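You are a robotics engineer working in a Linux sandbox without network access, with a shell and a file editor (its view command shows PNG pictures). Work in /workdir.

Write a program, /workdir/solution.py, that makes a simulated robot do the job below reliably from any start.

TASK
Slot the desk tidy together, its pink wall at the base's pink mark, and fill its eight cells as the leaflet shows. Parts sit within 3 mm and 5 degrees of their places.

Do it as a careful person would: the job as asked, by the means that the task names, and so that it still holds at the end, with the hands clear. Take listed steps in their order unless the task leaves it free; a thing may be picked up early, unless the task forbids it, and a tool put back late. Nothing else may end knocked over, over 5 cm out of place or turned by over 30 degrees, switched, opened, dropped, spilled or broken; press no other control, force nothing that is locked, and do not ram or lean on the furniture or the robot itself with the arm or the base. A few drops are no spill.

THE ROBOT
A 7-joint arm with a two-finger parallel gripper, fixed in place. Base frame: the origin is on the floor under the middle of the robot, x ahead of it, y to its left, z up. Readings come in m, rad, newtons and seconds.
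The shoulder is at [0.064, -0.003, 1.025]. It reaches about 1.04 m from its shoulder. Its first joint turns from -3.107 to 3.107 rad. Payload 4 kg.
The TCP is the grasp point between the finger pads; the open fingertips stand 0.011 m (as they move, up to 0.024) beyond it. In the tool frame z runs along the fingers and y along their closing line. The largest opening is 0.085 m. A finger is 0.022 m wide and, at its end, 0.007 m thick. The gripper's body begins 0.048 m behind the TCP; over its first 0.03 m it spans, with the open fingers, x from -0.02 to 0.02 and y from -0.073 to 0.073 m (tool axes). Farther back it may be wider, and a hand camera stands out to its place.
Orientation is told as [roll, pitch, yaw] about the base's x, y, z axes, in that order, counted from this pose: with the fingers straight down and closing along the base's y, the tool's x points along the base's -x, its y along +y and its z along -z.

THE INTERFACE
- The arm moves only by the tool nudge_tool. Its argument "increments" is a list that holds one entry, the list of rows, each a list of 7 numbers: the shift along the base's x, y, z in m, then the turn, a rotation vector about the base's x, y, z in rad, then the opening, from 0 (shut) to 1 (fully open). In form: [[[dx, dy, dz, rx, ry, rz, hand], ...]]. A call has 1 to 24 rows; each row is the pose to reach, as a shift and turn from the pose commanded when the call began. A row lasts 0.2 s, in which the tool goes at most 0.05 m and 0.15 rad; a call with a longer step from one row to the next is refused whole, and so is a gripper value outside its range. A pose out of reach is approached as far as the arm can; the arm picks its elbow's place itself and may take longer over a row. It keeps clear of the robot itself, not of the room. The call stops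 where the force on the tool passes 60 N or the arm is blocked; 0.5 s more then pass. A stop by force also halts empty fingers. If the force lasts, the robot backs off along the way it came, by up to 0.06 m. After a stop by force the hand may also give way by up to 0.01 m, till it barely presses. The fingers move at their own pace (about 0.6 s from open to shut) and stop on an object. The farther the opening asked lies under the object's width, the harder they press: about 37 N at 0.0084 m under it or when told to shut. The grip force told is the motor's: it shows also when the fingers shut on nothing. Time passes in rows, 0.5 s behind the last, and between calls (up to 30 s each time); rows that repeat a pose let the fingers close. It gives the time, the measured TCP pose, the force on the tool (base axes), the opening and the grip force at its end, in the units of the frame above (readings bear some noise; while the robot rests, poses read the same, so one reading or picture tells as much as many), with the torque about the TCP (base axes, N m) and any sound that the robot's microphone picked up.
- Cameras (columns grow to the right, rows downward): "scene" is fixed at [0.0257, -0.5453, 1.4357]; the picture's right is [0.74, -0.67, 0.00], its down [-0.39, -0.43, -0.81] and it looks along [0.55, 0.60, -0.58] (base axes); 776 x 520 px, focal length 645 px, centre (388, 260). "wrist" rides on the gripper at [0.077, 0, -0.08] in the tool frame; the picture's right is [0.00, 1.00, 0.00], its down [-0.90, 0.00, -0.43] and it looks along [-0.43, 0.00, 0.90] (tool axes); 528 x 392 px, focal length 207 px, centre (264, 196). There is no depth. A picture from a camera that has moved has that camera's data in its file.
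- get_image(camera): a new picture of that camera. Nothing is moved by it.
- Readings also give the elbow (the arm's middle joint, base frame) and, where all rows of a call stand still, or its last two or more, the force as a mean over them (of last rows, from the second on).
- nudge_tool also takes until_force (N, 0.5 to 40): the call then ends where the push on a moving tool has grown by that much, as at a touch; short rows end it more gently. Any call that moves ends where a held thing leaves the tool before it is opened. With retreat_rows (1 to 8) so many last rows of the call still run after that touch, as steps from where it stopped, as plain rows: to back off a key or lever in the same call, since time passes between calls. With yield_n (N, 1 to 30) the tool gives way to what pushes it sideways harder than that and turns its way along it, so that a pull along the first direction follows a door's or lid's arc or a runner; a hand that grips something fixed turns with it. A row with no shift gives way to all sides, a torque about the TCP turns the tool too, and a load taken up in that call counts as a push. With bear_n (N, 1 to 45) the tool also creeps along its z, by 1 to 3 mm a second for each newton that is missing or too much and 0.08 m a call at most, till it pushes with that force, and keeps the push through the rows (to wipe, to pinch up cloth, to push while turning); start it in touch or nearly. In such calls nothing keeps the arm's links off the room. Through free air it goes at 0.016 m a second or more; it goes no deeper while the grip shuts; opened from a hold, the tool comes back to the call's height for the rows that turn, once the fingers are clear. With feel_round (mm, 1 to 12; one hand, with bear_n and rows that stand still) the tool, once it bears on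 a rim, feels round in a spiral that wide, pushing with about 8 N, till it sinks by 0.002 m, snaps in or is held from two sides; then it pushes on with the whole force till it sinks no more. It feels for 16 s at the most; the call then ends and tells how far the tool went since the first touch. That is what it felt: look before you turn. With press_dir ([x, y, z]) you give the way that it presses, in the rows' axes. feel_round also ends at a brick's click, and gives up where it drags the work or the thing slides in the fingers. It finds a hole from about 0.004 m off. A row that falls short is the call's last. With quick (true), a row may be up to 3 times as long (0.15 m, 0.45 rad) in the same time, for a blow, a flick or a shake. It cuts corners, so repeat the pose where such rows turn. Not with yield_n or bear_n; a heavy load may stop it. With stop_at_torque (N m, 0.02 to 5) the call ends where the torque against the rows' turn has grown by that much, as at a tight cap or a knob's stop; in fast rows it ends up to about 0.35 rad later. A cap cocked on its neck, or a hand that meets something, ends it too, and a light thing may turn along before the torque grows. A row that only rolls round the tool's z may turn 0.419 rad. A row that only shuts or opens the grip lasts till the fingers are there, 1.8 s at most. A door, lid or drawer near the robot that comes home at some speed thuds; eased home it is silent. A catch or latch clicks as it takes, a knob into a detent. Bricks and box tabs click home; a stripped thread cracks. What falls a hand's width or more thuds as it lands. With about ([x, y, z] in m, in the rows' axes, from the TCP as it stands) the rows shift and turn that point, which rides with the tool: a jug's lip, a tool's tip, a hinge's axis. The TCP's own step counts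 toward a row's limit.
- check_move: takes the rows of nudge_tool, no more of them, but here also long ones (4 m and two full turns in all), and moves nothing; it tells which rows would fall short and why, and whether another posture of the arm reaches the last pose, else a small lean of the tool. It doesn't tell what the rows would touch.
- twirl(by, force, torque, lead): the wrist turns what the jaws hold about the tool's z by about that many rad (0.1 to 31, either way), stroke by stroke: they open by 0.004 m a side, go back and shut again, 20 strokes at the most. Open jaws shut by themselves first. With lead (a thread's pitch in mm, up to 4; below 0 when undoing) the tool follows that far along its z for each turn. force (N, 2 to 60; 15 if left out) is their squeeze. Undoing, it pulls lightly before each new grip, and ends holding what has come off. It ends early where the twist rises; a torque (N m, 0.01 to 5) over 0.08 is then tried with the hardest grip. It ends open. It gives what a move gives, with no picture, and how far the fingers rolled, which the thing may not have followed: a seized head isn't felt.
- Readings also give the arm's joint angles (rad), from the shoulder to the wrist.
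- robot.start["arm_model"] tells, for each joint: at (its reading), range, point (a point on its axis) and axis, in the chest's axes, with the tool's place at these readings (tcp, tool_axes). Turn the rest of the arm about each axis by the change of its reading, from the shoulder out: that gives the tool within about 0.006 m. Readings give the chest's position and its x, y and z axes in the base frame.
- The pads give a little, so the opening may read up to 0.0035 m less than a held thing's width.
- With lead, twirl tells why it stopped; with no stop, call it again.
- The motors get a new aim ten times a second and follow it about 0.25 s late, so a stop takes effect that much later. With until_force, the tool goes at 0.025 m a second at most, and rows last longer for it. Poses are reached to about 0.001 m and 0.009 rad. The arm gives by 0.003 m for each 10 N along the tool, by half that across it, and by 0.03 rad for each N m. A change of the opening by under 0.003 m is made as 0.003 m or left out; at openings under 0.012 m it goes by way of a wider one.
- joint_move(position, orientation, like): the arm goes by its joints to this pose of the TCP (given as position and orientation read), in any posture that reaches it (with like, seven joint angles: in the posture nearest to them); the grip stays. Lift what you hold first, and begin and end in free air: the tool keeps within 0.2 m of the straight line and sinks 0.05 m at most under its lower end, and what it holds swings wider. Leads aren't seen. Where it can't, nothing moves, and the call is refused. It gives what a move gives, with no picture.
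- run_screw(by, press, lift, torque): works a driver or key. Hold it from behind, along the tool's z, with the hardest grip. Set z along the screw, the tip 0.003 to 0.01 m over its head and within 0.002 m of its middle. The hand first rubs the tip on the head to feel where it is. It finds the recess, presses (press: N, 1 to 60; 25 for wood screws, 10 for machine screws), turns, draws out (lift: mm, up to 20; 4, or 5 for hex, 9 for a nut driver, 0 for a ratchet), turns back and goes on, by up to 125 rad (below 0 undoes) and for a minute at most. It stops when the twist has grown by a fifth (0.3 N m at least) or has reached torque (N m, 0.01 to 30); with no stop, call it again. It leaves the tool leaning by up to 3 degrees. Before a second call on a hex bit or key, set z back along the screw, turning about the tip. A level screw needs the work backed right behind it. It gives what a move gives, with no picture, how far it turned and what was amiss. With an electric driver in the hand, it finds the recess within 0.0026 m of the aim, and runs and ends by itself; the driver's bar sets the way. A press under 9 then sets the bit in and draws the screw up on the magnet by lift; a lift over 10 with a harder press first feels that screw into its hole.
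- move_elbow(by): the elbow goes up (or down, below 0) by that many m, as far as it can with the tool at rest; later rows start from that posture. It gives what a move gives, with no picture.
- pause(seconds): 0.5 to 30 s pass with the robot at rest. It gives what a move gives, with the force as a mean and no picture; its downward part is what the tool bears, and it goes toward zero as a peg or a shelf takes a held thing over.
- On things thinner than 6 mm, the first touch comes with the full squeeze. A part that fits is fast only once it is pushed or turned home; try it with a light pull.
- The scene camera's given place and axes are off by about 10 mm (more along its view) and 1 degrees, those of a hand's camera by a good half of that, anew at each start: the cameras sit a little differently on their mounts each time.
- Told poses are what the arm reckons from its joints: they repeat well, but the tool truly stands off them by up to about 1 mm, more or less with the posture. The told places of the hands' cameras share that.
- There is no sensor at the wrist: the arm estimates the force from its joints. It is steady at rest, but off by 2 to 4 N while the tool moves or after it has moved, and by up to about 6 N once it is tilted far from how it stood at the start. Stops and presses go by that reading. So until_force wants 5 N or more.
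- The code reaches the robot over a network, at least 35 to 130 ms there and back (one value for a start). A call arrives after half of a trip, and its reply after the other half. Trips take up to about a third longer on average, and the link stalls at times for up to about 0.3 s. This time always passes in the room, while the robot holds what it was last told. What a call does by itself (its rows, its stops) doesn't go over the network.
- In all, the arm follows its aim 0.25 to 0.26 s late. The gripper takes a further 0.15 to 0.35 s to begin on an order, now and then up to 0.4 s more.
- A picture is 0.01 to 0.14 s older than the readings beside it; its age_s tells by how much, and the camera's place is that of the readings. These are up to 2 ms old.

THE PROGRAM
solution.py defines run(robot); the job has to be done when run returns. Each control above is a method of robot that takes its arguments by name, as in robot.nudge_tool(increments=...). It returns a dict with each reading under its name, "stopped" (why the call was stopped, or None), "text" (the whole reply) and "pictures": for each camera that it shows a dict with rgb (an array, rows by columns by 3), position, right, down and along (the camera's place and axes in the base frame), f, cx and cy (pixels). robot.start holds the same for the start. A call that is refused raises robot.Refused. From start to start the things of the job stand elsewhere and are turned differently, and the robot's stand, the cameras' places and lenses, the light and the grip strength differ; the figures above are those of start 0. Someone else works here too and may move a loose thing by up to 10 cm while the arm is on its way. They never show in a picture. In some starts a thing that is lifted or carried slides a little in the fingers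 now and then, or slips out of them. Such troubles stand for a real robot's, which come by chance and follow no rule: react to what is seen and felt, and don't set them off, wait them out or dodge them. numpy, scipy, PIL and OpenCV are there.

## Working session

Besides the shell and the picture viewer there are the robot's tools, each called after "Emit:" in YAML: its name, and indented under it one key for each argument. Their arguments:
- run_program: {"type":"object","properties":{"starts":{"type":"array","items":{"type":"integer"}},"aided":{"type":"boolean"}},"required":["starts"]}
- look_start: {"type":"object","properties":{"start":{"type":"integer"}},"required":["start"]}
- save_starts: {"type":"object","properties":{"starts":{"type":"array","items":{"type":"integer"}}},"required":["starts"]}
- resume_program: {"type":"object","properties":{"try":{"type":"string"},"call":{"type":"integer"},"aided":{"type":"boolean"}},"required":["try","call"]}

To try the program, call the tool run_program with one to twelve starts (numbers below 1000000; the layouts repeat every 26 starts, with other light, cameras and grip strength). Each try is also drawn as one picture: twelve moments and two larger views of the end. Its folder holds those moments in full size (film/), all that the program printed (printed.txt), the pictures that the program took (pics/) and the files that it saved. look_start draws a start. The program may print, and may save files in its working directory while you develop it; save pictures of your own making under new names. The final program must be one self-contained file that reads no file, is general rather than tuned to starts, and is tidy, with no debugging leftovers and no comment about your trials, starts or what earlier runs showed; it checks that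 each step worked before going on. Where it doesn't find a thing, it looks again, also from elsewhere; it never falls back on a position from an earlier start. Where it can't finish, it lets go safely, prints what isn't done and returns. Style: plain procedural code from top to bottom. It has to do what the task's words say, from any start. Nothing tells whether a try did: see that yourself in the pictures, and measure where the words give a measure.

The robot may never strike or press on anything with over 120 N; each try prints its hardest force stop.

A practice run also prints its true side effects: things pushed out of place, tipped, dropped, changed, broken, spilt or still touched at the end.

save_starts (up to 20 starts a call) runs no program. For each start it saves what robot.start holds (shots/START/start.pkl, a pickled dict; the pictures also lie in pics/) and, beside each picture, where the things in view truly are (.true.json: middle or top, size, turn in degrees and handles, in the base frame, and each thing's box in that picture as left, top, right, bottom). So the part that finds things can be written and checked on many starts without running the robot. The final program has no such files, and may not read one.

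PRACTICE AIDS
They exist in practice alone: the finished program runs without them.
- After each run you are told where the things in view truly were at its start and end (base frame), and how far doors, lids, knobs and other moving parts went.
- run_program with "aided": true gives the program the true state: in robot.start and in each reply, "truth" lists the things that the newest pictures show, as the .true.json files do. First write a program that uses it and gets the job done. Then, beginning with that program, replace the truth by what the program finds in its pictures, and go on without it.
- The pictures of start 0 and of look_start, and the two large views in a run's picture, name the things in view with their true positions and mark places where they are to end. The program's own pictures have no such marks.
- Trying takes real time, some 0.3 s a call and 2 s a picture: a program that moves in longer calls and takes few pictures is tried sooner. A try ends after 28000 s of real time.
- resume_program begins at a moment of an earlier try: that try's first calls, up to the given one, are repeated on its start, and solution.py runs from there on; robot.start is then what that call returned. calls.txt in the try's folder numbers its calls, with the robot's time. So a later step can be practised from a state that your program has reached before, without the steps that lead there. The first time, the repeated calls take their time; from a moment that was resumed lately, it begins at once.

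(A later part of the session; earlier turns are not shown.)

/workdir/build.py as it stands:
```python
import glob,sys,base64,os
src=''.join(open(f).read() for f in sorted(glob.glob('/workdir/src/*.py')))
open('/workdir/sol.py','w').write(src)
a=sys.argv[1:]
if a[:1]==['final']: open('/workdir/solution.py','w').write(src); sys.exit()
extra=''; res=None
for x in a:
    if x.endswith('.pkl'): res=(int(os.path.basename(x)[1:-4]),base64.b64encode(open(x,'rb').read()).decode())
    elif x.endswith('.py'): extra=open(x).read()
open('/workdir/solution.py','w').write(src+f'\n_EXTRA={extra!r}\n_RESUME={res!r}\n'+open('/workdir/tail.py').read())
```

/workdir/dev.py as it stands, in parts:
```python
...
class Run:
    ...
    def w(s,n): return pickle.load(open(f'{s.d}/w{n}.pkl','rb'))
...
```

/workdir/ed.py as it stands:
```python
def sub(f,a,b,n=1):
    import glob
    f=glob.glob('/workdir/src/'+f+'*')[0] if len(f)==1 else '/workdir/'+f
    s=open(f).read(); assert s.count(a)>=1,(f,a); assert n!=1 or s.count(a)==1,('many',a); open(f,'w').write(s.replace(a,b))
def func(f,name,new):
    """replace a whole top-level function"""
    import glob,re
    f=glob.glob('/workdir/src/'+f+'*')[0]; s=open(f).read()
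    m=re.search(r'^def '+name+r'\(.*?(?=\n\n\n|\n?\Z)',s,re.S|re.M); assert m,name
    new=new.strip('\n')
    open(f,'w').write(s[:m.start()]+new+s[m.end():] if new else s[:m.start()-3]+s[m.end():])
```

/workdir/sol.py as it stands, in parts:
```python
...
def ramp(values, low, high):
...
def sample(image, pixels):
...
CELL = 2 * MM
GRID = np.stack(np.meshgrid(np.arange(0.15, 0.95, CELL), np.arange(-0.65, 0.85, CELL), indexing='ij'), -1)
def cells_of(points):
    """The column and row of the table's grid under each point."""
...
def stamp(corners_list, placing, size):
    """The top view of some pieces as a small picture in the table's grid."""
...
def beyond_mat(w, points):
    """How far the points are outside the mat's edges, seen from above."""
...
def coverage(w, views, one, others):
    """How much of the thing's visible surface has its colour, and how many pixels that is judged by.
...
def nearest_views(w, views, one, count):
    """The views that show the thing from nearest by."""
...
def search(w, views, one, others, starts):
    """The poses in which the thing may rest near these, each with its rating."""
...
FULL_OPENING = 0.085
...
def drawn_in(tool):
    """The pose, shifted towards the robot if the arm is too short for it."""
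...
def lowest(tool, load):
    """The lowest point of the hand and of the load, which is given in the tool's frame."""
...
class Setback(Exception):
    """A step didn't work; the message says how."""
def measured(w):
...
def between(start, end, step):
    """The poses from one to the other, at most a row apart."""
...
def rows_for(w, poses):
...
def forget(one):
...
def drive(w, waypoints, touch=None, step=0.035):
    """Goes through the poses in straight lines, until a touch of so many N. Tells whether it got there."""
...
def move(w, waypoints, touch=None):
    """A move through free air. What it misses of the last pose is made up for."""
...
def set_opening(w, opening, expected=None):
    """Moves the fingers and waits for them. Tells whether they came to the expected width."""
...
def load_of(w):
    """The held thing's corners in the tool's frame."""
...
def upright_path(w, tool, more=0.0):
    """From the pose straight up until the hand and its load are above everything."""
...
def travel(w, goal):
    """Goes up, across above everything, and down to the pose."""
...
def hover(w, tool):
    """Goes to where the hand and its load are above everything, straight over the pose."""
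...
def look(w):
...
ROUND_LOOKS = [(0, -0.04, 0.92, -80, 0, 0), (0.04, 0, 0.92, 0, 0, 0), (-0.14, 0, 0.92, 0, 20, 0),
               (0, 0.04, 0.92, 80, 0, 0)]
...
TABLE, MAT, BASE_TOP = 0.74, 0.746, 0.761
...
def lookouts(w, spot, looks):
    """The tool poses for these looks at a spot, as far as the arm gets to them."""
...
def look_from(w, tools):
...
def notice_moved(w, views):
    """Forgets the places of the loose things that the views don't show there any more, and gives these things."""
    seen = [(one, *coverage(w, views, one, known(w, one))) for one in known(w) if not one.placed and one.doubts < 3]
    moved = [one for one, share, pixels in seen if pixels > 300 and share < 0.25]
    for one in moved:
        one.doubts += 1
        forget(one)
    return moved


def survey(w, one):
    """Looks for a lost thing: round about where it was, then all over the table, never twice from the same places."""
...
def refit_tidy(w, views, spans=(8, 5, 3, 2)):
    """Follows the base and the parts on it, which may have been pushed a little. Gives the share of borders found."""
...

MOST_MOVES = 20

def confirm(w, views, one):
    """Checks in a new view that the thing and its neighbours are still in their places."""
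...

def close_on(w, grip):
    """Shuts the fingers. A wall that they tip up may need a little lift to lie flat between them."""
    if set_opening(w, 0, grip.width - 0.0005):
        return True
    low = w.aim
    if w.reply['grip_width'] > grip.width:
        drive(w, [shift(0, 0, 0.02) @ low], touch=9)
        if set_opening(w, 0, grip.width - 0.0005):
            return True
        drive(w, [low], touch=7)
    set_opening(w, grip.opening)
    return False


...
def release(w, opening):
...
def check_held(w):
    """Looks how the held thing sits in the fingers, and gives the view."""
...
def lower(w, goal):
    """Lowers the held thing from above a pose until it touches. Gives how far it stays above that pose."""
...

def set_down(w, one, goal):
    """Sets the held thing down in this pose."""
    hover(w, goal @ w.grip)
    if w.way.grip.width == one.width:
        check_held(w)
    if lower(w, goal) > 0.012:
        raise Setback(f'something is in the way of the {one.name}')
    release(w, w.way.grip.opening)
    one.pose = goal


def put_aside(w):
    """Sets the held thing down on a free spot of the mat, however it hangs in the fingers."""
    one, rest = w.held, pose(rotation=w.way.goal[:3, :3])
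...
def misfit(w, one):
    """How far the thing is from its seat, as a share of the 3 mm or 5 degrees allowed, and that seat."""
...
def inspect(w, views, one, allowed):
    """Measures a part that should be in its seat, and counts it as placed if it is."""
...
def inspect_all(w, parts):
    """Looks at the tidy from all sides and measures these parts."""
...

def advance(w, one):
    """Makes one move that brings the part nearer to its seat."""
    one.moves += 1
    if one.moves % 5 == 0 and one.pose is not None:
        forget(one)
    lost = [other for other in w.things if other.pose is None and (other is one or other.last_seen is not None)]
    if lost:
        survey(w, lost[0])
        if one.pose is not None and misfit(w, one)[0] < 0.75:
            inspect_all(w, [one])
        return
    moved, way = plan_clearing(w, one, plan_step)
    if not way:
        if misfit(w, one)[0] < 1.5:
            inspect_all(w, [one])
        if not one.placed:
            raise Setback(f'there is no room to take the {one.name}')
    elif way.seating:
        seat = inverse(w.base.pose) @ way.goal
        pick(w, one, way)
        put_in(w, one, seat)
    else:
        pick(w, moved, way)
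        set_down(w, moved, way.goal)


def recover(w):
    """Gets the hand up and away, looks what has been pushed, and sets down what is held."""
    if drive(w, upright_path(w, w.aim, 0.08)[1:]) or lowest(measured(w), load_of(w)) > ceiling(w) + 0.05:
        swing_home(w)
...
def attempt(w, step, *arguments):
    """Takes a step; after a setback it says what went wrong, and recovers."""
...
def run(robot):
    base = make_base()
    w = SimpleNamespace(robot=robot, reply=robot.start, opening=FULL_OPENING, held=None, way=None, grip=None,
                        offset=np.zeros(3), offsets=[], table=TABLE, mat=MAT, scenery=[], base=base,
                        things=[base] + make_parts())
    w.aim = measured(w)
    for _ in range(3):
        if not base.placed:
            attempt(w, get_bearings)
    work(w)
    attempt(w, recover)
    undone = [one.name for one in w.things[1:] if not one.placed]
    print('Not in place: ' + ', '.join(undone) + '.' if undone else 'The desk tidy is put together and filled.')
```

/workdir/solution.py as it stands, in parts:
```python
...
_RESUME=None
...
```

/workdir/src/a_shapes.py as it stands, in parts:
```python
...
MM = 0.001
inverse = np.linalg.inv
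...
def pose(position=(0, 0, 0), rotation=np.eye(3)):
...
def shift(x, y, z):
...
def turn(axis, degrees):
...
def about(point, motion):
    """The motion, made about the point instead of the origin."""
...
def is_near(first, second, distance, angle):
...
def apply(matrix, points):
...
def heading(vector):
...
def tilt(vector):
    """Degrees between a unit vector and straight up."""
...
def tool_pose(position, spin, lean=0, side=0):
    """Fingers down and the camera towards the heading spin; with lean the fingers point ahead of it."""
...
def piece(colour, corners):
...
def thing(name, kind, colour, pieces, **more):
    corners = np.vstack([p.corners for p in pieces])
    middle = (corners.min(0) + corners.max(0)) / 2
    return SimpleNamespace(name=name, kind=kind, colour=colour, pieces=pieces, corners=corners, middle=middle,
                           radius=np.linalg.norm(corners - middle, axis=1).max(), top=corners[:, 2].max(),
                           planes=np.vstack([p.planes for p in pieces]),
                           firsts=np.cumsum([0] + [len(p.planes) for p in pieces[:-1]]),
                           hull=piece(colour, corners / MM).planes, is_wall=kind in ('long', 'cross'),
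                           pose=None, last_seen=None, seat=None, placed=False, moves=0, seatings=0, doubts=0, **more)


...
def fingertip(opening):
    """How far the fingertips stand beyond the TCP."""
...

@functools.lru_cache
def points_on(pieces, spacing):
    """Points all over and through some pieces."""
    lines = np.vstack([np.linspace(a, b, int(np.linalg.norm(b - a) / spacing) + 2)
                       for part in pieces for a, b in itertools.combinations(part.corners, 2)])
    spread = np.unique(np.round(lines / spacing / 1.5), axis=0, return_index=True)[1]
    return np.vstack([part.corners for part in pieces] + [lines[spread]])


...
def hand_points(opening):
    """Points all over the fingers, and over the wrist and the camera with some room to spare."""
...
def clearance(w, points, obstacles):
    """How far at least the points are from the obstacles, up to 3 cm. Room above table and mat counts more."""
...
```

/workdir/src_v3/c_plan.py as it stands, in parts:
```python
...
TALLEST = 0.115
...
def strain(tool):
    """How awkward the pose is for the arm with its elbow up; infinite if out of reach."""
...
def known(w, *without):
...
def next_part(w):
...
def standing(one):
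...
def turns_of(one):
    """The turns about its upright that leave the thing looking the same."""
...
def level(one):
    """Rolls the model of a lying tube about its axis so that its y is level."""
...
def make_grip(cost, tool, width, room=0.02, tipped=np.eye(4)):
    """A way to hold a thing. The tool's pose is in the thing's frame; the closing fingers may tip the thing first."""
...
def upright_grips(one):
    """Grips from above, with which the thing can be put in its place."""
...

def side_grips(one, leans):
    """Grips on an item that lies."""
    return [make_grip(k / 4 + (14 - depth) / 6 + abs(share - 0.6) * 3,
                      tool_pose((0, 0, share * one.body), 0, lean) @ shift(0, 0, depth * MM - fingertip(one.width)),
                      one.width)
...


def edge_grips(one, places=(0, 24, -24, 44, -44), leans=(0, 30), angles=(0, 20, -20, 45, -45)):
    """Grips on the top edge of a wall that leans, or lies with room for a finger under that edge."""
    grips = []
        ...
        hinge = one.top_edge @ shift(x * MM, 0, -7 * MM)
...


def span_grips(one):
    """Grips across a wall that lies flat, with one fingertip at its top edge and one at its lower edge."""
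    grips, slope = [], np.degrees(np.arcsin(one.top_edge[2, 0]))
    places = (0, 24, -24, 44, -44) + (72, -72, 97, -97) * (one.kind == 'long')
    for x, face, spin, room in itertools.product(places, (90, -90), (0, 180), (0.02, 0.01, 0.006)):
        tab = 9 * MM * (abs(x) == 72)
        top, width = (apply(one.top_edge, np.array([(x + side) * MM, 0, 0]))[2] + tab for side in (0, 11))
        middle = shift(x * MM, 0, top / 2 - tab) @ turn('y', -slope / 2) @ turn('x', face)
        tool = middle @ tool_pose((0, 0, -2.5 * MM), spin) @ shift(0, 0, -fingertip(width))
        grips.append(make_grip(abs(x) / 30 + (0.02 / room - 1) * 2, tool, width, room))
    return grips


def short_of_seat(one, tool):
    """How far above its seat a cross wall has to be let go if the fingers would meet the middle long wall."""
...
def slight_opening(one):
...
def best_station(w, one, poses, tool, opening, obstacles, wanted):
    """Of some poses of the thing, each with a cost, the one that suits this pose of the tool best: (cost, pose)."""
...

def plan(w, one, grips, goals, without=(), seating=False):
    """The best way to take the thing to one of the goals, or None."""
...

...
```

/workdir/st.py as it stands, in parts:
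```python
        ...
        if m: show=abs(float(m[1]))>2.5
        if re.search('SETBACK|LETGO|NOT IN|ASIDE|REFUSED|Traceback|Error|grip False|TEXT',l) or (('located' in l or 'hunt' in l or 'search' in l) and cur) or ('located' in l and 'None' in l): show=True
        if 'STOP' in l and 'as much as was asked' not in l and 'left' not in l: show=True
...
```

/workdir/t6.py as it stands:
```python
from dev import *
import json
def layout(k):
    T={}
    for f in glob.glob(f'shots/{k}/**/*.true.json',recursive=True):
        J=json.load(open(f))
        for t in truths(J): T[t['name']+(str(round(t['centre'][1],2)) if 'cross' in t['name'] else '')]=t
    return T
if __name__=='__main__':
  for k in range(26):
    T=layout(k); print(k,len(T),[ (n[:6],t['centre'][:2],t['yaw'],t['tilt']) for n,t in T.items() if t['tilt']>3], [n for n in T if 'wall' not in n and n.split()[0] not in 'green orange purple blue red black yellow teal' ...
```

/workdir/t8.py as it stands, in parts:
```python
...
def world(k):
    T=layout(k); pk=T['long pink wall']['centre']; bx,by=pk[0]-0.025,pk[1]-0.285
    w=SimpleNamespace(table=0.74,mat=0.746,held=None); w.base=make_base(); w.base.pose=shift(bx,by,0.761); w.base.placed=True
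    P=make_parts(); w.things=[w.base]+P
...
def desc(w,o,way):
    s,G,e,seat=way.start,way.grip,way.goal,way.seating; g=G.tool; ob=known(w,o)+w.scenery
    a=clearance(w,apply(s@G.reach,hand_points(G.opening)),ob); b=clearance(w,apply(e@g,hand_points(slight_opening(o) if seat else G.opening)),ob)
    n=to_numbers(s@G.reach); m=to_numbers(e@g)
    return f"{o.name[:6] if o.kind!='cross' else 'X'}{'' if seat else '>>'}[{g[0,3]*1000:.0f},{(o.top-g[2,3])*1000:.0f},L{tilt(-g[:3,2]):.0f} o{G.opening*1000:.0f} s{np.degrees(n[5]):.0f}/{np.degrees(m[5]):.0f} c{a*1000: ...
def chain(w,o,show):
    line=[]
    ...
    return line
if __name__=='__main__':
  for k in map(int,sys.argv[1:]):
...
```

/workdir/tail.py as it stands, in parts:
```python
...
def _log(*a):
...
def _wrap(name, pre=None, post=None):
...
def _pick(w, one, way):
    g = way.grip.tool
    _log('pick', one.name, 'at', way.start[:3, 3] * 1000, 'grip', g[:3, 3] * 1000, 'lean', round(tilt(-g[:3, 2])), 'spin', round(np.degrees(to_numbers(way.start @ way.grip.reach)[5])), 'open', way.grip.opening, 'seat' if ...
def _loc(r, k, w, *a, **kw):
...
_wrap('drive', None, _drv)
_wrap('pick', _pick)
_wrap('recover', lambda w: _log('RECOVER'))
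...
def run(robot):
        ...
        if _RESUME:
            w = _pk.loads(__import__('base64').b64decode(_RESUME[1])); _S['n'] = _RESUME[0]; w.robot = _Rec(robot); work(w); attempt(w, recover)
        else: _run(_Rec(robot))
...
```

```bash
cd /workdir; cat > p2.py <<'E'
from ed import *
sub('a','@functools.lru_cache\ndef points_on','def points_on')
sub('a',"hull=piece(colour, corners / MM).planes, is_wall","hull=piece(colour, corners / MM).planes, is_wall")
func('c','side_grips','''def side_grips(one, leans, shares=(0.65, 0.5, 0.8)):
    """Grips on an item that lies, at some shares of its height."""
    return [make_grip(k / 4 + (14 - depth) / 6 + abs(share - 0.6) * 3,
                      tool_pose((0, 0, share * one.body), 0, lean) @ shift(0, 0, depth * MM - fingertip(one.width)),
                      one.width)
            for k, lean in enumerate(leans) for depth in (13, 9, 6) for share in shares]
''')
func('c','edge_grips','''def edge_grips(one, edge, places=(0, 24, -24, 44, -44), leans=(0, 30), angles=(0, 20, -20, 35, -35, 50, -50)):
    """Grips on an edge of a wall that leans, or lies with room for a finger under that edge."""
    grips = []
    for x, spin, lean, angle in itertools.product(places, (0, 180), leans, angles):
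        hinge = edge @ shift(x * MM, 0, -9.5 * MM)
        tool = hinge @ tool_pose((0, 0, -4.5 * MM), spin, lean) @ shift(0, 0, -fingertip(one.width))
        grips.append(make_grip((x / 24) ** 2 + lean / 30 + abs(angle) / 30, tool, one.width, 0.02 + abs(angle) / 15000,
                               hinge @ turn('x', angle) @ inverse(hinge)))
    return grips
''')
func('c','span_grips','''def span_grips(one):
    """Grips across a wall that lies flat, with one fingertip at its top edge and one at its lower edge."""
    grips, slope = [], np.degrees(np.arcsin(one.top_edge[2, 0]))
    places = (0, 24, -24, 44, -44) + (72, -72) * (one.kind == 'long')
    slants = ((0, 0), (25, 0), (-25, 0), (0, 16), (0, -16), (25, 16), (25, -16), (-25, 16), (-25, -16))
    for x, face, spin, (lean, side), room in itertools.product(places, (90, -90), (0, 180), slants, (0.016, 0.008)):
        tab = 9 * MM * (abs(x) == 72)
        top, width = (apply(one.top_edge, np.array([(x + dx) * MM, 0, 0]))[2] + tab for dx in (0, 11))
        middle = shift(x * MM, 0, top / 2 - tab) @ turn('y', -slope / 2) @ turn('x', face)
        depth = 2.5 * MM + np.sin(np.radians(abs(side))) * (width / 2 + 0.01)
        tool = middle @ tool_pose((0, 0, 0), spin, lean, side) @ shift(0, 0, depth - fingertip(width))
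        grips.append(make_grip(abs(x) / 30 + abs(lean) / 25 + abs(side) / 8 + 0.016 / room, tool, width, room))
    return grips
''')
s=open('src/c_plan.py').read()
i=s.index('def plan(w, one, grips')
s=s[:i]+'''def obstacles_of(w, one):
    return known(w, one, *w.ignored) + w.scenery


def imagine(w, **changes):
    return SimpleNamespace(**{**vars(w), **changes})


def plan(w, one, grips, goals, purpose='move'):
    """The best way to take the thing to one of the goals, or None."""
    level(one)
    obstacles, least, way = obstacles_of(w, one), np.inf, None
    starts = [(0, one.pose @ t) for t in turns_of(one)]
    for grip in sorted(grips, key=lambda g: g.cost):
        if grip.cost >= least or not goals:
            break
        wanted = 0.009 if grip.opening > slight_opening(one) else 0.004
        effort, start = best_station(w, one, starts, grip.reach, grip.opening, obstacles, wanted)
        if grip.cost + effort < least:
            if purpose == 'seat':
                short = short_of_seat(one, grip.tool)
                tool = shift(0, 0, short + 0.004 * bool(short)) @ grip.tool
                more, goal = best_station(w, one, goals, tool, slight_opening(one), obstacles, 0.005)
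            else:
                more, goal = best_station(w, one, goals, grip.tool, grip.opening, obstacles, 0.012)
            if grip.cost + effort + more < least:
                least = grip.cost + effort + more
                way = SimpleNamespace(start=start, grip=grip, goal=goal, purpose=purpose)
    return way


def seats_of(w, one):
    return [(0, w.base.pose @ one.seat @ t) for t in turns_of(one)]


def room_around(things, clouds=()):
    """A map of the table that tells how far each spot is from the things and from some clouds of points."""
    bare = np.ones(GRID.shape[:2], np.uint8)
    for points in [apply(one.pose, one.corners) for one in things] + list(clouds):
        cv2.fillConvexPoly(bare, cv2.convexHull(cells_of(points)), 0)
    return cv2.distanceTransform(bare, cv2.DIST_L2, 5) * CELL


def mat_places(w, one, rest):
    """Poses, each with a cost, in which the thing has room on the mat when it rests so."""
    waiting = [o for o in known(w, one) if o is next_part(w) or (o.is_wall and not o.placed)]
    room = np.minimum(room_around(known(w, one) + w.scenery[2:], w.reserved), room_around(waiting) - 0.02)
    room *= beyond_mat(w, GRID) < -0.008
    rest = rest @ pose(-one.middle)
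    rest, places = shift(0, 0, w.mat - apply(rest, one.corners)[:, 2].min()) @ rest, []
    for yaw in range(0, 360, 30):
        shape = stamp([one.corners], turn('z', yaw) @ rest, 2 * int(one.radius / CELL) + 3) > 0
        gaps = cv2.erode(room, shape.astype(np.uint8))[::14, ::14]
        for spot, gap in zip(GRID[::14, ::14][gaps > 0.015], gaps[gaps > 0.015]):
            cost = 3 * ramp(gap, 0.07, 0.015) + 2 * np.linalg.norm(spot - one.pose[:2, 3])
            places.append((cost, shift(*spot, 0) @ turn('z', yaw) @ rest))
    return places


def rack_places(w, one):
    """Poses, each with a cost, in which a wall lies flat on a rack and its top edge juts out."""
    balance = np.array([0.005, 0, 0.027]) if one.kind == 'cross' else np.array([0, 0, 0.5 * one.top - 0.004])
    body, others, places = points_on(one.pieces, 8 * MM), known(w, one, *w.ignored), []
    for rack, x, yaw, face in itertools.product(w.scenery[2:], (0, -0.034, 0.034), range(0, 360, 90), (90, -90)):
        place = rack.pose @ shift(x, 0, rack.top + one.width / 2) @ turn('z', yaw) @ turn('x', face) @ pose(-balance)
        if clearance(w, apply(place, body), others) > 0.008:
            places.append((np.linalg.norm(place[:3, 3] - one.pose[:3, 3]), place))
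    return places


def onward(w, one, places, grips):
    """The places from which the thing can be taken on with one of the grips, with what that costs."""
    scenes = [(0, obstacles_of(w, one)[:]), (8, [o for o in known(w, one) if o.is_wall or o.placed] + w.scenery)]
    rated = [(min(extra + best_station(w, one, [place], g.reach, g.opening, obstacles, 0.012)[0]
                  for g in grips for extra, obstacles in scenes[:2 if one.is_wall else 1]), place[1]) for place in places]
    return [place for place in rated if place[0] < np.inf]


def plan_seat(w, one):
    """A plan to put the standing part in its seat."""
    return plan(w, one, upright_grips(one), seats_of(w, one), 'seat') if standing(one) else None


def plan_stand(w, one):
    """A plan to set the thing upright on the bare mat."""
    grips = upright_grips(one) if standing(one) else []
    if one.is_wall or not grips:
        grips += edge_grips(one, one.top_edge) if one.is_wall else side_grips(one, (-45, -55, -37))
    return plan(w, one, grips, mat_places(w, one, np.eye(4)))


def plan_lay_item(w, one):
    """A plan to lay the item on the mat so that it can be set upright from there."""
    grips = side_grips(one, (90, -90, 105, -105, 75, -75, 120, -120, 135, -135), (0.65, 0.5, 0.8, 0.25))
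    places = [(cost, p @ turn('z', a)) for cost, p in mat_places(w, one, turn('y', 90)) for a in (0, 180)]
    then = [SimpleNamespace(reach=turn('z', a) @ g.reach, opening=g.opening)
            for g in side_grips(one, [-45])[3:4] for a in (0, 180)]
    return plan(w, one, grips, onward(imagine(w, scenery=w.scenery[1:]), one, places, then))


def plan_lay_wall(w, one):
    """A plan to lay the wall on a rack so that it can be set upright from there."""
    places = onward(w, one, rack_places(w, one), edge_grips(one, one.top_edge, [0], [0], (50, -50)))
    slanted = [(cost + 2, shift(0, 0, 0.003) @ place @ about(one.middle, turn('x', angle)))
               for cost, place in places for angle in (-16, 16)]
    return plan(w, one, span_grips(one), places + slanted)


def plan_topple(w, one):
    """A plan to take a wall by its lower edge, which points up, and let it lie down on the mat."""
    return plan(w, one, edge_grips(one, turn('x', 180)), mat_places(w, one, turn('x', 130)), 'topple')


def plan_drag(w, one):
    """A plan to press on the thing with shut fingers and drag it to where it has more room."""
    room, body = room_around(known(w, one) + w.scenery[2:]), apply(one.pose, points_on(one.pieces, 6 * MM))

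    def crowding(slide):
        gaps, beyond = sample(room, cells_of(body + slide)), beyond_mat(w, body + slide)
        return np.mean((gaps == 0) | (beyond > 0.05)), np.mean(ramp(gaps, 0.04, 0) + 0.3 * (beyond > 0))

    (overlap, crowd), shares, ways = crowding(np.zeros(3)), np.linspace(0, 1, 6), []
    for angle, length in itertools.product(range(0, 360, 15), (0.03, 0.06, 0.1, 0.15)):
        slide = turn('z', angle)[:3, 0] * length
        if all(crowding(share * slide)[0] <= overlap + 0.005 for share in shares) and crowding(slide)[1] < 0.9 * crowd:
            ways.append((crowding(slide)[1] + length, slide))
    tips = [apply(one.pose, one.middle) + (0, 0, 0.003)]
    tools = [tool_pose(tip, spin, lean) @ shift(0, 0, -fingertip(0))
             for lean in (0, 25) for tip in tips for spin in range(0, 360, 30)]
    for _, slide in sorted(ways, key=lambda way: way[0]):
        for tool in tools:
            path = [pose(share * slide) @ tool for share in shares]
            if all(strain(p) < 2 and clearance(w, apply(p, hand_points(0)), obstacles_of(w, one)) > 0.003 for p in path):
                grip = make_grip(0, inverse(one.pose) @ tool, 0, 0)
                return SimpleNamespace(start=one.pose, grip=grip, goal=pose(slide) @ one.pose, purpose='drag')
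    return None


def plan_aside(w, one):
    return plan_stand(w, one) or (None if one.is_wall else plan_lay_item(w, one))


def plan_item(w, one):
    return plan_seat(w, one) or (plan_stand if standing(one) else plan_aside)(w, one)


def in_the_way(w, one, planner):
    """Loose things without which the planner finds a way, each with the spaces that this way needs."""
    loose = sorted((o for o in known(w, one) if not o.placed),
                   key=lambda o: clearance(w, apply(o.pose, o.middle)[None], [one])
                   + 0.1 * np.linalg.norm(o.pose[:3, 3] - one.pose[:3, 3]))
    if not planner(imagine(w, ignored=loose), one):
        return
    items, walls = [o for o in loose if not o.is_wall], [o for o in loose if o.is_wall]
    for ignored in [[o] for o in items[:4]] + [items] + [[o] + items for o in walls[:2]] + [loose]:
        way = planner(imagine(w, ignored=ignored), one)
        if way:
            spaces = [apply(tool, hand_points(way.grip.opening))
                      for tool in (way.start @ way.grip.reach, way.goal @ way.grip.tool)]
            spaces = [points[points[:, 2] < w.mat + TALLEST] for points in spaces]
            spaces.append(apply(way.goal, points_on(one.pieces, 8 * MM)))
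            needed = min(0.008, clearance(w, np.vstack(spaces), []))
            yield from ((other, spaces) for other in ignored if clearance(w, np.vstack(spaces), [other]) < needed)


def plan_clearing(w, one, planner, depth=2):
    """A plan for the thing, or else one to clear another out of its way: (thing, plan or None)."""
    way = planner(w, one)
    for other, spaces in in_the_way(w, one, planner) if depth and not way else []:
        cleared = plan_clearing(imagine(w, reserved=w.reserved + spaces), other, plan_aside, depth - 1)
        if cleared[1]:
            return cleared
    return one, way


def plan_next(w, one):
    """The next move that brings the part nearer to its seat. The awkward ways wait until it has been seen well."""
    planners = [plan_seat, plan_stand, plan_lay_wall, plan_topple] if one.is_wall else [plan_item]
    for planner in planners + [plan_drag] if one.moves > 1 else planners[:1]:
        moved, way = plan_clearing(w, one, planner)
        if way:
            return moved, way
    return one, None
'''
open('src/c_plan.py','w').write(s)
sub('c',"(0, obstacles_of(w, one)[:])","(0, obstacles_of(w, one))")
sub('f',"offset=np.zeros(3), offsets=[], table=TABLE, mat=MAT, scenery=[], base=base,\n                        things","offset=np.zeros(3), offsets=[], table=TABLE, mat=MAT, scenery=[], ignored=[], reserved=[],\n                        base=base, things")
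sub('e',"""    seen = [(one, *coverage(w, views, one, known(w, one))) for one in known(w) if not one.placed and one.doubts < 3]
""","""    seen = [(one, *coverage(w, nearest_views(w, views, one, len(views)), one, known(w, one)))
            for one in known(w) if not one.placed and one.doubts < 3]
""")
sub('t8.py',"held=None)","held=None,ignored=[],reserved=[])")
sub('t8.py',"way.seating; g","way.purpose=='seat'; g")
sub('t8.py',"{'' if seat else '>>'}","{'' if seat else '>'+way.purpose[0]+'>'}")
s=open('t8.py').read(); i=s.index('def chain'); j=s.index("if __name__")
s=s[:i]+'''def chain(w,o,show,its=12):
    line=[]
    for it in range(its):
        o.moves+=1; m,way=plan_next(w,o)
        if not way:
            if o.moves==1: continue
            line.append('FAIL '+o.name); break
        seat=way.purpose=='seat'
        if not seat or show or line: line.append(desc(w,m,way)+('' if seat else str((way.goal[:2,3]-w.base.pose[:2,3]).round(2).tolist())))
        m.pose=way.goal
        if m.is_wall and way.purpose!='seat' and not standing(m):
            if way.purpose=='topple' or way.purpose=='drag' or abs(m.pose[2,1])<0.99:
                c=apply(m.pose,m.middle); z=0.771 if way.purpose=='move' else 0.749
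                m.pose=shift(c[0],c[1],z)@turn('z',heading(m.pose[:,0]))@turn('x',90*np.sign(m.pose[2,1]))@pose(-m.middle)
        if seat: o.placed=True; break
    else: line.append('LOOP')
    return line
'''+s[j:]
open('t8.py','w').write(s)
E
python p2.py; time python t8.py 1 2 3 4 5 6 7 8 9 10 11 12 | cut -c1-420
```

```text
1 10 [5, 4, 6] yellow>m>[12,17,L55 o56 s9/180 c10/21.1][-0.12, 0.27] yellow[-3,-5,L12 o56 s35/50 c30/2.3]
2 9 [5, 4, 6] 
3 8 [5, 4, 6] 
4 23 [5, 4, 6] yellow>m>[10,25,L90 o56 s1/0 c20/20.4][-0.07, 0.37] yellow>m>[8,19,L55 o56 s0/180 c9/15.3][-0.08, 0.37] yellow[-3,-5,L12 o56 s55/50 c30/2.3] teal s>m>[10,29,L90 o53 s-1/90 c15/15.9][-0.08, 0.41] teal s>m>[12,20,L55 o53 s90/-90 c13/22.8][-0.1, 0.37] teal s[0,-1,L0 o53 s55/40 c30/3.4]
5 13 [4, 4, 6] green >m>[10,62,L105 o56 s3/-120 c8/14.1][-0.11, -0.4] green >m>[8,54,L55 o56 s-120/-180 c9/30.0][-0.1, -0.38] green [0,25,L0 o56 s-45/10 c30/5.4]
6 10 [5, 4, 6] orange>m>[-14,16,L75 o56 s167/-90 c24/8.0][0.12, -0.03] orange>m>[12,27,L55 o56 s90/90 c7/10.9][-0.13, -0.36] orange[0,9,L0 o56 s0/90 c27/4.6]
7 17 [5, 4, 6] blue b>m>[-10,47,L90 o56 s-73/-90 c20/20.4][-0.09, -0.29] blue b>m>[7,26,L45 o56 s90/120 c8/18.5][-0.09, -0.28] blue b[0,-1,L0 o56 s-60/90 c30/8.6] red po>m>[10,28,L105 o56 s-7/-90 c14/14.1][-0.06, -0.32] red po>m>[8,19,L55 o56 s-90/-150 c9/15.3][-0.09, -0.31] red po[-3,-8,L12 o56 s-10/-50 c30/2.9]
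8 15 [5, 4, 6] red po>m>[10,28,L105 o56 s-4/-90 c14/14.1][-0.06, -0.31] red po>m>[8,19,L55 o56 s-90/-150 c9/15.3][-0.09, -0.31] red po[-3,-8,L12 o56 s10/-50 c30/2.9]
9 12 [5, 4, 6] orange>m>[8,29,L55 o56 s-32/180 c9/30.0][-0.12, 0.34] orange[0,9,L0 o56 s90/90 c30/4.6] teal s>m>[12,20,L55 o53 s-1/180 c12/30.0][-0.12, 0.2] teal s[0,-1,L0 o53 s40/40 c30/3.4]
10 8 [5, 4, 6] 
11 8 [5, 4, 6] 
12 16 [5, 4, 6] orange>m>[10,35,L90 o56 s-13/-120 c19/20.4][-0.1, -0.39] orange>m>[8,29,L55 o56 s-120/90 c9/13.1][-0.07, -0.37] orange[0,9,L0 o56 s0/90 c30/4.6] blue b>m>[10,33,L90 o56 s11/30 c20/20.4][-0.06, -0.32] blue b>m>[8,27,L55 o56 s30/-180 c9/20.6][-0.07, -0.35] blue b[0,-1,L0 o56 s0/-90 c30/8.6]
real	2m29.650s
user	2m28.207s
sys	0m0.197s
```

```bash
cd /workdir; cat > r9.py <<'E'
"""Monte Carlo: can a fallen wall be stood up?"""
from t8 import *
import re
R=np.random.default_rng(int(sys.argv[1])); res=[]; ims=[]
def fine(o): return points_on(o.pieces,0.004)
def hits(w,o):
    P=apply(o.pose,fine(o))
    for q in known(w,o)+w.scenery[2:]:
        h=apply(inverse(q.pose),P)@q.planes[:,:3].T+q.planes[:,3]
        if (np.maximum.reduceat(h,q.firsts,axis=1)<-0.0003).any(): return True
    return P[:,2].min()<0.7455
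def case(R,mode):
    k=R.choice([x for x in range(26) if x!=17]); w,P=world(k); j=R.integers(8); o=P[j]
    for q in P[:j]: q.pose=w.base.pose@q.seat; q.placed=True
    home=o.pose; a=o.pose[:3,3]; b=(w.base.pose@o.seat)[:3,3]; yaw=heading(o.seat[:,0]); o.moves=1
    for _ in range(300):
        if mode=='mat':
            c=a+(b-a)*R.random()**2+R.normal(0,0.035,3); o.pose=shift(c[0],c[1],0.749)@turn('z',yaw+R.normal(0,20))@turn('x',R.choice([90,-90]))@pose(-o.middle)
            if beyond_mat(w,c)>-0.01: continue
        elif mode=='rack':
            c=a+R.normal(0,0.03,3)*np.abs(home[:3,:3]@[0.3,1,0]); o.pose=shift(c[0],c[1],0.771)@turn('z',yaw+R.normal(0,5))@turn('x',R.choice([90,-90]))@pose(-o.middle)
            near=[abs(apply(inverse(r.pose),c)[1]) for r in w.scenery[2:] if abs(apply(inverse(r.pose),c)[0])<0.045]
            if not near or not (min(near)<0.01 or sorted(near+[1])[1]<0.04): continue
        else:
            s=R.choice([1,-1]); up=R.choice([0,180]); o.pose=shift(*a[:2],0)@turn('z',yaw)@shift(R.normal(0,0.008),s*R.uniform(0.012,0.04),0)@turn('x',R.choice([1,-1])*R.uniform(25,45))@turn('x',up)@(turn('y',14) if up and o.kind=='cross' else np.eye(4))
            Q=apply(o.pose,o.corners); low=Q[Q[:,2].argmin()]; foot=apply(o.pose,apply(o.top_edge,np.zeros(3)) if up else np.zeros(3))
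            o.pose=shift(*(o.pose[:2,3]-foot[:2]),0.746-low[2])@o.pose
        if not hits(w,o): return k,w,o
for it in range(int(sys.argv[2])):
    mode=sys.argv[3:][it%len(sys.argv[3:])]; c=case(np.random.default_rng([int(sys.argv[1]),it]),mode)
    if not c: continue
    k,w,o=c; c=apply(o.pose,o.middle); tl=round(tilt(o.pose[:3,2]))
    t0=time.time(); line=chain(w,o,False); print(it,mode,k,w.base.pose[:2,3],o.name,tl,((c-w.base.pose[:3,3])[:2]).round(2),f'{time.time()-t0:.0f}s',' '.join(re.sub(r'\[.*','',x) if x[:4]!='FAIL' else 'FAIL' for x in line)[:200],flush=True)
E
(timeout 550 python r9.py 1 18 mat rack gap > o1.txt 2>&1 &) ; sleep 3; timeout 550 python r9.py 2 18 mat rack gap > o2.txt 2>&1; sleep 5; cat o1.txt o2.txt
```

```text
0 mat 11 [0.54 0.11] cross wall 2 90 [-0.06 -0.27] 2s X>m> X>m> X
1 rack 12 [0.58 0.06] teal wall 90 [0.1  0.29] 2s teal w>m> teal w>m> teal w
2 gap 16 [0.58 0.11] cross wall 1 140 [ 0.06 -0.15] 5s X>t> green >m> X>m> X>m> X
3 mat 11 [0.54 0.11] pink wall 90 [-0.02  0.24] 3s pink w>m> orange>m> pink w>m> pink w
4 rack 15 [0.58 0.16] cross wall 1 90 [ 0.07 -0.19] 10s X>m> orange>m> X>m> X>m> X
5 gap 21 [0.64 0.06] cross wall 1 151 [ 0.08 -0.15] 2s X>t> X>m> X>m> X
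7 rack 20 [0.54 0.01] teal wall 90 [0.13 0.29] 2s teal w>m> teal w>m> teal w
8 gap 1 [0.64 0.06] cross wall 2 150 [ 0.08 -0.26] 2s X>t> X>m> X>m> X
9 mat 6 [0.54 0.16] cross wall 3 90 [-0.03 -0.17] 1s X>m> X>m> X
10 rack 4 [0.54 0.16] cross wall 4 90 [ 0.06 -0.34] 2s blue b>m> X>m> X
11 gap 23 [0.64 0.11] pink wall 149 [0.04 0.27] 2s FAIL
12 mat 22 [0.54 0.06] cross wall 3 90 [-0.06 -0.14] 8s red po>m> green >m> X>m> X>m> X
13 rack 6 [0.54 0.16] cross wall 5 90 [ 0.08 -0.36] 5s X>m> X>m> X>m> X>m> X>m> X>m> X>m> X>m> X>m> X>m> X>m> X>m> LOOP
14 gap 22 [0.54 0.06] cross wall 2 140 [ 0.06 -0.21] 3s X>t> X>m> X>m> X
15 mat 6 [0.54 0.16] cross wall 5 90 [ 0.1  -0.15] 5s X>d> FAIL
16 rack 14 [0.58 0.06] yellow wall 90 [0.08 0.28] 10s teal w>m> yellow>m> yellow>m> yellow
17 gap 19 [0.64 0.06] cross wall 3 39 [ 0.08 -0.27] 0s X>m> X
0 mat 21 [0.64 0.06] teal wall 90 [0.13 0.26] 3s FAIL
1 rack 7 [0.64 0.11] cross wall 5 90 [ 0.06 -0.36] 1s X>m> X
2 gap 12 [0.58 0.06] cross wall 4 141 [ 0.07 -0.32] 4s X>t> X>m> X>m> X
3 mat 24 [0.64 0.16] teal wall 90 [0.13 0.12] 5s teal w>d> FAIL
4 rack 21 [0.64 0.06] cross wall 2 90 [ 0.08 -0.2 ] 3s X>m> black >m> X>m> X
5 gap 20 [0.54 0.01] cross wall 4 141 [ 0.07 -0.35] 4s X>t> X>m> X>m> X
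6 mat 5 [0.54 0.01] cross wall 5 90 [ 0.02 -0.4 ] 1s X>m> X>m> X
7 rack 16 [0.58 0.11] pink wall 90 [0.03 0.29] 11s yellow>m> pink w>m> purple>m> pink w>m> pink w
8 gap 12 [0.58 0.06] yellow wall 152 [0.04 0.29] 4s yellow>t> yellow>m> yellow>m> yellow
9 mat 24 [0.64 0.16] cross wall 2 90 [ 0.08 -0.15] 4s X>d> X>d> X>m> X>m> X
10 rack 20 [0.54 0.01] cross wall 4 90 [ 0.08 -0.33] 8s X>m> X>m> X>m> X
11 gap 13 [0.58 0.11] yellow wall 25 [0.08 0.28] 0s 
12 mat 14 [0.58 0.06] cross wall 4 90 [ 0.   -0.17] 4s X>d> FAIL
13 rack 21 [0.64 0.06] cross wall 4 90 [ 0.07 -0.3 ] 1s X>m> X>m> X
14 gap 22 [0.54 0.06] pink wall 145 [0.04 0.29] 2s FAIL
15 mat 24 [0.64 0.16] yellow wall 90 [0.06 0.13] 7s purple>m> yellow>m> purple>m> yellow>m> yellow
16 rack 0 [0.64 0.16] teal wall 90 [0.06 0.29] 8s orange>m> teal s>m> teal w>m> teal w>m> teal w
17 gap 1 [0.64 0.06] cross wall 3 146 [ 0.06 -0.31] 3s X>t> X>m> X>m> X
```

```bash
cd /workdir; cat > p3.py <<'E'
from ed import *
sub('a',"pose=None, last_seen=None, seat=None, placed=False, moves=0, seatings=0, doubts=0, **more)","pose=None, last_seen=None, seat=None, placed=False,\n                           moves=0, seatings=0, presses=0, doubts=0, **more)")
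sub('c',"mat_places(w, one, turn('x', 130)), 'topple')","mat_places(w, one, turn('x', 130)))")
sub('t8.py',"if way.purpose=='topple' or way.purpose=='drag' or abs(m.pose[2,1])<0.99:","if 1:")
sub('t8.py',"z=0.771 if way.purpose=='move' else 0.749","z=0.771 if way.purpose=='move' and tilt(m.pose[:3,2])<120 else 0.749")
sub('t8.py',"'>'+way.purpose[0]+'>'","'>'+('d' if way.purpose=='drag' else 's' if tilt(e[:3,2])<30 else 't' if tilt(e[:3,2])>120 else 'l')+'>'")
func('f','close_on','''def close_on(w, grip):
    """Shuts the fingers. A wall that they tip up needs a lift to lie flat between them."""
    if set_opening(w, 0, grip.width - 0.0005):
        return True
    low = w.aim
    if w.reply['grip_width'] > grip.width:
        drive(w, [drawn_in(shift(0, 0, 0.045) @ low)], touch=20, step=0.005)
        if set_opening(w, 0, grip.width - 0.0005):
            return True
        drive(w, [low], touch=7)
    set_opening(w, grip.opening)
    return False
''')
func('f','pick','''def approach(w, one, way):
    """Brings the hand just over the thing, looking on the way. Gives the hand's pose for any height over the grip."""
    one.pose, grip, views = way.start, way.grip, []
    closing = (one.pose @ grip.reach)[:3, 1]
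    slant = ((0, 0, 1) - closing[2] * closing) / (1 - closing[2] ** 2)
    rise = apply(one.pose, one.corners)[:, 2].max() + 0.012 - lowest(one.pose @ grip.reach, load_of(w))

    def above(height):
        return drawn_in(pose(slant * height) @ one.pose @ grip.reach)

    move(w, upright_path(w, w.aim)[1:])
    w.opening = grip.opening
    hover(w, shift(0, 0, 0.04) @ above(rise))
    confirm(w, views, one)
    move(w, [above(rise)])
    confirm(w, views, one)
    return above(rise), above(rise - 0.004), above(0)


def pick(w, one, way):
    """Takes the thing."""
    over, *down = approach(w, one, way)
    if not (drive(w, down, touch=9) and close_on(w, way.grip)):
        drive(w, [over])
        forget(one)
        raise Setback(f'the fingers did not get hold of the {one.name}')
    w.held, w.way, w.grip = one, way, way.grip.tool


def drag(w, one, way):
    """Presses lightly on the thing and slides it along."""
    *_, on_top = approach(w, one, way)
    forget(one)
    drive(w, [shift(0, 0, -0.006) @ on_top], touch=6, step=0.005)
    path = between(w.aim, pose(way.goal[:3, 3] - way.start[:3, 3]) @ w.aim, 0.008)
    w.reply = w.robot.nudge_tool(increments=rows_for(w, path), bear_n=8, press_dir=[0, 0, -1])
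    w.aim = measured(w)
''')
sub('f','Gives the hand\'s pose for any height over the grip."""','Gives the poses from there down to the grip."""')
func('f','put_in','''def review(w, one):
    """Takes the hand away from the part in the tidy and looks how it sits."""
    move(w, upright_path(w, w.aim)[1:])
    set_opening(w, FULL_OPENING)
    crosswise = min(lookouts(w, one.pose[:, 3], ROUND_LOOKS), key=lambda tool: abs(tool[:3, 0] @ w.aim[:3, 0]))
    views = [look(w)] + look_from(w, [crosswise])
    refit_tidy(w, views)
    inspect(w, views, one, 0.75 if one.seatings < 3 else 1)


def put_in(w, one, seat):
    """Brings the held part into its seat and lets go of it there."""
    insert = {'long': slot_long_wall, 'cross': slot_cross_wall}.get(one.kind, fill_cell)
    if not any(insert(w, seat, wiggle) for wiggle in (1, 1.8, -1.4)):
        raise Setback(f'the {one.name} does not go in')
    release(w, slight_opening(one))
    one.seatings += 1
    review(w, one)


def is_stuck(w, one):
    """Whether it is a cross wall that has found its notches but not gone home."""
    seat = w.base.pose @ one.seat
    rise = one.pose[2, 3] - seat[2, 3]
    return one.kind == 'cross' and rise < 0.03 and is_near(shift(0, 0, rise) @ seat, one.pose, 0.006, 0.15)


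def press_home(w, one):
    """Presses a cross wall down with one fingertip on either side of the middle long wall."""
    one.presses += 1
    edge, opening = w.base.pose @ one.seat @ one.top_edge, 0.04
    tool = min((edge @ tool_pose((0, 0, -0.002), spin) @ shift(0, 0, -fingertip(opening)) for spin in (90, -90)),
               key=strain)
    move(w, upright_path(w, w.aim)[1:])
    w.opening = opening
    travel(w, shift(0, 0, 0.04) @ tool)
    drive(w, [tool], touch=10 + 5 * one.presses, step=0.005)
    review(w, one)
''')
func('f','set_down','''def set_down(w, one, goal):
    """Sets the held thing down in this pose. A wall that isn't stood upright will come to rest by itself."""
    flops = one.is_wall and tilt(goal[:3, 2]) > 30
    hover(w, goal @ w.grip)
    if not flops:
        check_held(w)
    if lower(w, goal) > 0.012:
        raise Setback(f'something is in the way of the {one.name}')
    release(w, w.way.grip.opening)
    one.pose = goal
    if flops:
        forget(one)
''')
func('f','advance','''def advance(w, one):
    """Makes one move that brings the part nearer to its seat."""
    one.moves += 1
    lost = [other for other in w.things if other.pose is None and (other is one or other.last_seen is not None)]
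    if lost:
        survey(w, lost[0])
        if one.pose is not None and misfit(w, one)[0] < 0.75:
            inspect_all(w, [one])
        return
    if is_stuck(w, one) and one.presses < 3:
        press_home(w, one)
        return
    moved, way = plan_next(w, one)
    if not way:
        if misfit(w, one)[0] < 1.5:
            inspect_all(w, [one])
        if not one.placed:
            forget(one)
            raise Setback(f'there is no room to take the {one.name}')
    elif way.purpose == 'drag':
        drag(w, moved, way)
    elif way.purpose == 'seat':
        seat = inverse(w.base.pose) @ way.goal
        pick(w, one, way)
        put_in(w, one, seat)
    else:
        pick(w, moved, way)
        set_down(w, moved, way.goal)
''')
sub('f','MOST_MOVES = 20','MOST_MOVES = 30')
sub('tail.py',"'seat' if way.seating else way.goal[:3, 3] * 1000)","'seat' if way.purpose == 'seat' else (way.purpose, (way.goal[:3, 3] * 1000).round().tolist(), round(tilt(way.goal[:3, 2]))), 'handtilt', round(tilt(-(way.start @ way.grip.reach)[:3, 2])))")
sub('tail.py',"_wrap('pick', _pick)","_wrap('approach', _pick)\n_wrap('press_home', lambda w, o: _log('PRESS', o.name))")
sub('tail.py',"_S['n'] = _RESUME[0];","_S['n'] = _RESUME[0]; [vars(w).setdefault(k, []) for k in ('ignored', 'reserved')]; [vars(o).setdefault('presses', 0) for o in w.things];")
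sub('st.py',"SETBACK|LETGO","SETBACK|PRESS|'move'|'drag'|LETGO")
sub('st.py',"""re.search('SETBACK|PRESS|'move'|'drag'|LETGO|NOT IN|ASIDE|REFUSED|Traceback|Error|grip False|TEXT',l)""","""re.search('SETBACK|PRESS|.move., |.drag., |LETGO|NOT IN|ASIDE|REFUSED|Traceback|Error|grip False|TEXT',l)""")
E
python p3.py; cat > x_stop.py <<'E'
# practice only: stops once the current part is in
def work(w):
    one=next_part(w); one.moves=min(one.moves,3)
    while not w.held and not one.placed and one.moves<14: attempt(w,advance,one)
E
ls runs/026_start213/w1*; python build.py x_stop.py runs/026_start213/w111.pkl
```

```text
runs/026_start213/w101.pkl
runs/026_start213/w111.pkl
runs/026_start213/w122.pkl
runs/026_start213/w135.pkl
runs/026_start213/w148.pkl
runs/026_start213/w161.pkl
runs/026_start213/w174.pkl
runs/026_start213/w184.pkl
runs/026_start213/w197.pkl
```

Emit:
resume_program:
  try: "026_start213"
  call: 111
  aided: true

```text
start 213: the program ran to its end; ended at 343 s after 66 calls; force stops 0; side effects: none; picture: runs/027_start213/film.png
truly, at the start (base frame, m): long pink wall middle [0.56, 0.295, 0.77], turned -90.0 degrees; long yellow wall middle [0.61, 0.295, 0.776], turned -90.0 degrees; long teal wall middle [0.66, 0.295, 0.782], turned -90.0 degrees; white cross wall middle [0.61, -0.175, 0.779], turned -90.0 degrees; white cross wall middle [0.61, -0.225, 0.779], turned -90.0 degrees; white cross wall middle [0.61, -0.275, 0.779], turned -90.0 degrees; white cross wall middle [0.61, -0.325, 0.779], turned -90.0 degrees; white cross wall middle [0.61, -0.375, 0.779], turned -90.0 degrees; green glue bottle middle [0.286, -0.202, 0.758], turned 93.0 degrees; orange crayon box middle [0.494, 0.244, 0.796], turned 7.0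 degrees; purple glitter tube middle [0.32, 0.344, 0.79], turned -22.0 degrees; blue chalk box middle [0.502, -0.478, 0.787], turned -83.0 degrees; red poster paint pot middle [0.461, -0.15, 0.782], turned -143.0 degrees; black clip box middle [0.346, -0.125, 0.776], turned 19.0 degrees; yellow poster paint pot middle [0.331, 0.181, 0.776], turned -113.0 degrees; teal glue stick middle [0.421, 0.323, 0.787], turned 164.0 degrees
truly, at the end (base frame, m): long pink wall middle [0.486, 0.01, 0.776], turned -90.0 degrees; long yellow wall middle [0.534, 0.01, 0.782], turned -90.0 degrees; long teal wall middle [0.581, 0.01, 0.788], turned -90.0 degrees; white cross wall middle [0.61, -0.175, 0.779], turned -90.0 degrees; white cross wall middle [0.61, -0.225, 0.779], turned -90.0 degrees; white cross wall middle [0.61, -0.275, 0.779], turned -90.0 degrees; white cross wall middle [0.61, -0.325, 0.779], turned -90.0 degrees; white cross wall middle [0.61, -0.375, 0.779], turned -90.0 degrees; green glue bottle middle [0.286, -0.202, 0.758], turned 93.0 degrees; orange crayon box middle [0.494, 0.244, 0.796], turned 7.0 degrees; purple glitter tube middle [0.32, 0.344, 0.79], turned -22.0 degrees; blue chalk box middle [0.502, -0.478, 0.787], turned -83.0 degrees; red poster paint pot middle [0.461, -0.15, 0.782], turned -143.0 degrees; black clip box middle [0.346, -0.125, 0.776], turned 19.0 degrees; yellow poster paint pot middle [0.331, 0.181, 0.776], turned -113.0 degrees; teal glue stick middle [0.421, 0.323, 0.787], turned 164.0 degrees
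```

```bash
cd /workdir; sed 's/  */ /g' runs/027_start213/log.txt | grep -v " tidy " | cut -c1-175 | head -70
```

```text
 111 == ADVANCE teal wall t 217.1 cpu 1
 111 pick teal wall at [663.1 296. 771.6] grip [ 72. -13.1 27.5] lean 90 spin 90 open 0.085 ('move', [588.0, 329.0, 772.0], 90) handtilt 0
 114 loose teal wall 0.85 [ 0. -0.1 0.1 -0.2 -0.1 -0.1] err[-0.5 -0.1 0.7] tilt 90.0/90 yaw 90.3/-90.0
 116 loose teal wall 0.9 [-0.1 0.1 -0. -0.1 0. 0.1] err[-0.5 -0.1 0.6] tilt 90.0/90 yaw 90.3/-90.0
 117 drive True touch 9 miss [ 0.5 0.2 -0.6] [-0.1 -0.1 -0.2] F [0.9 0.7 0.2] w 0.0851
 118 grip True 0.0733 35.1
 122 drive True touch 7 miss [0.4 0.4 3.3] [ 0.1 -0.4 0.2] F [-0.7 -0.3 5.6] w 0.0733
 123 == ADVANCE teal wall t 244.1 cpu 4
 123 SURVEY teal wall
 134 search teal wall [0.2, 0.01, 0.0, 0.0, 0.0]
 134 hunt teal wall [0.81, 0.81, 0.81, 0.78]
 134 located teal wall [559.4 328.1 771.8] err[-0.6 0.1 0.8] tilt 90.3/90 yaw 89.5/-91.0
 134 misfit teal wall 106.48 [318.6 21.1 -17.5 -90.3 0.7 -0.5] err[-0.6 0.1 0.8] tilt 90.3/90 yaw 89.5/-91.0
 134 == ADVANCE teal wall t 263.5 cpu 10
 134 pick teal wall at [586.9 327.9 771.9] grip [44. 0. 74.4] lean 0 spin 90 open 0.029 ('move', [514.0, 414.0, 756.0], 0) handtilt 40
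 137 loose teal wall 0.65 [-0.2 0.6 -0.2 0.5 -0. -0.2] err[-0.4 -0.1 0.4] tilt 89.8/90 yaw 89.5/-91.0
 139 loose teal wall 0.79 [ 0. 0.2 0. -0.2 0. 0.1] err[-0.4 -0. 0.1] tilt 90.0/90 yaw 89.5/-91.0
 140 drive True touch 9 miss [-0.4 -0.5 0.3] [ 0.2 0. -0.1] F [-0.5 -0.6 1.2] w 0.0293
 143 grip False 0.0121 34.3
 144 drive True touch 20 miss [-0.2 -0.1 0.1] [-0. 0.2 0.1] F [ 0.3 -1. -1. ] w 0.0059
 145 grip True 0.0059 34.1
 147 held 0.56 [-5.4 0. -2.3 -0. 5.2 0. ] err[-1. 1.7 0.7] tilt 5.2/5 yaw 0.1/-180.0
 150 STOP stopped in row 22: the force on the tool changed by as much as was asked; the commanded pose now lies on the row's line, as far along as the tool got
 150 drive False touch 7 miss [ 0.8 -0.2 7.3] [ 0. 0.1 -0.1] F [0. 1.3 1.5] w 0.0059
 151 == ADVANCE teal wall t 303.1 cpu 11
 151 pick teal wall at [514. 414. 755.8] grip [ 0. 0. 61.5] lean 0 spin 0 open 0.026 seat handtilt 0
 154 loose teal wall 0.75 [ 1.3 -2.2 -0. 0. -0. 0.2] err[ 0.3 -0.2 1.3] tilt 0.1/0 yaw 0.2/-180.0
 156 loose teal wall 0.75 [-0.2 -0. -0. -0.1 0. 0. ] err[ 0.2 -0.2 1.3] tilt 0.1/0 yaw 0.2/-180.0
 157 drive True touch 9 miss [ 0.2 0.2 -0.4] [ 0.1 -0.1 0.1] F [ 0.7 -0.1 0.9] w 0.026
 158 grip True 0.0059 34.3
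 160 held 0.47 [-0.5 -0. -5.3 -0. -0. -0. ] err[-0.9 0.3 0.9] tilt 16.0/16 yaw 90.1/-90.0
 161 drive True touch 9 miss [-0.1 0.1 0.2] [ 0.1 -0.2 0. ] F [ 0.3 -0.3 0.6] w 0.0059
 162 held 0.52 [-0.3 0. -0.3 -0. 0.2 -0. ] err[-0.9 0.3 1.6] tilt 16.0/16 yaw 90.0/-90.0
 163 drive True touch 9 miss [-0.3 0.3 -0.2] [-0.2 0.1 -0.3] F [ 0.9 -1.1 -0.3] w 0.0059
 164 held 0.52 [ 0. -0. -0. -0. 0. -0.] err[-0.9 0. 0.4] tilt 16.2/16 yaw 90.5/-90.0
 165 drive True touch 9 miss [-0.4 0.1 -0.7] [0. 0. 0.2] F [ 1.2 -0.2 0.8] w 0.0059
 166 drive True touch 18 miss [ 0.9 -0.3 2.3] [-0.4 0. 0.2] F [ 0.9 -0.4 4.9] w 0.0059
 167 drive True touch 18 miss [0.5 0. 1.9] [-0.2 -0.1 0.1] F [ 0.5 -0.6 3.7] w 0.0059
 168 drive True touch 18 miss [-0.1 0. 4.9] [ 0.1 -0.1 0.1] F [-2.3 -0.4 7.8] w 0.0059
 168 insert 3.4
 174 misfit teal wall 0.68 [-0. 0.1 3.4 0.1 0.1 -0.1] err[0.3 0.5 4.6] tilt 0.1/0 yaw 90.1/-90.0
 174 inspect teal wall 0.84
 174 misfit teal wall 0.21 [-0.1 0.4 -0.8 -0.1 -0. -0. ] err[0. 0.5 0.5] tilt 0.1/0 yaw 90.1/-90.0
 174 RECOVER
 177 refind [ 0. -0.3 -0. 0.1]
```

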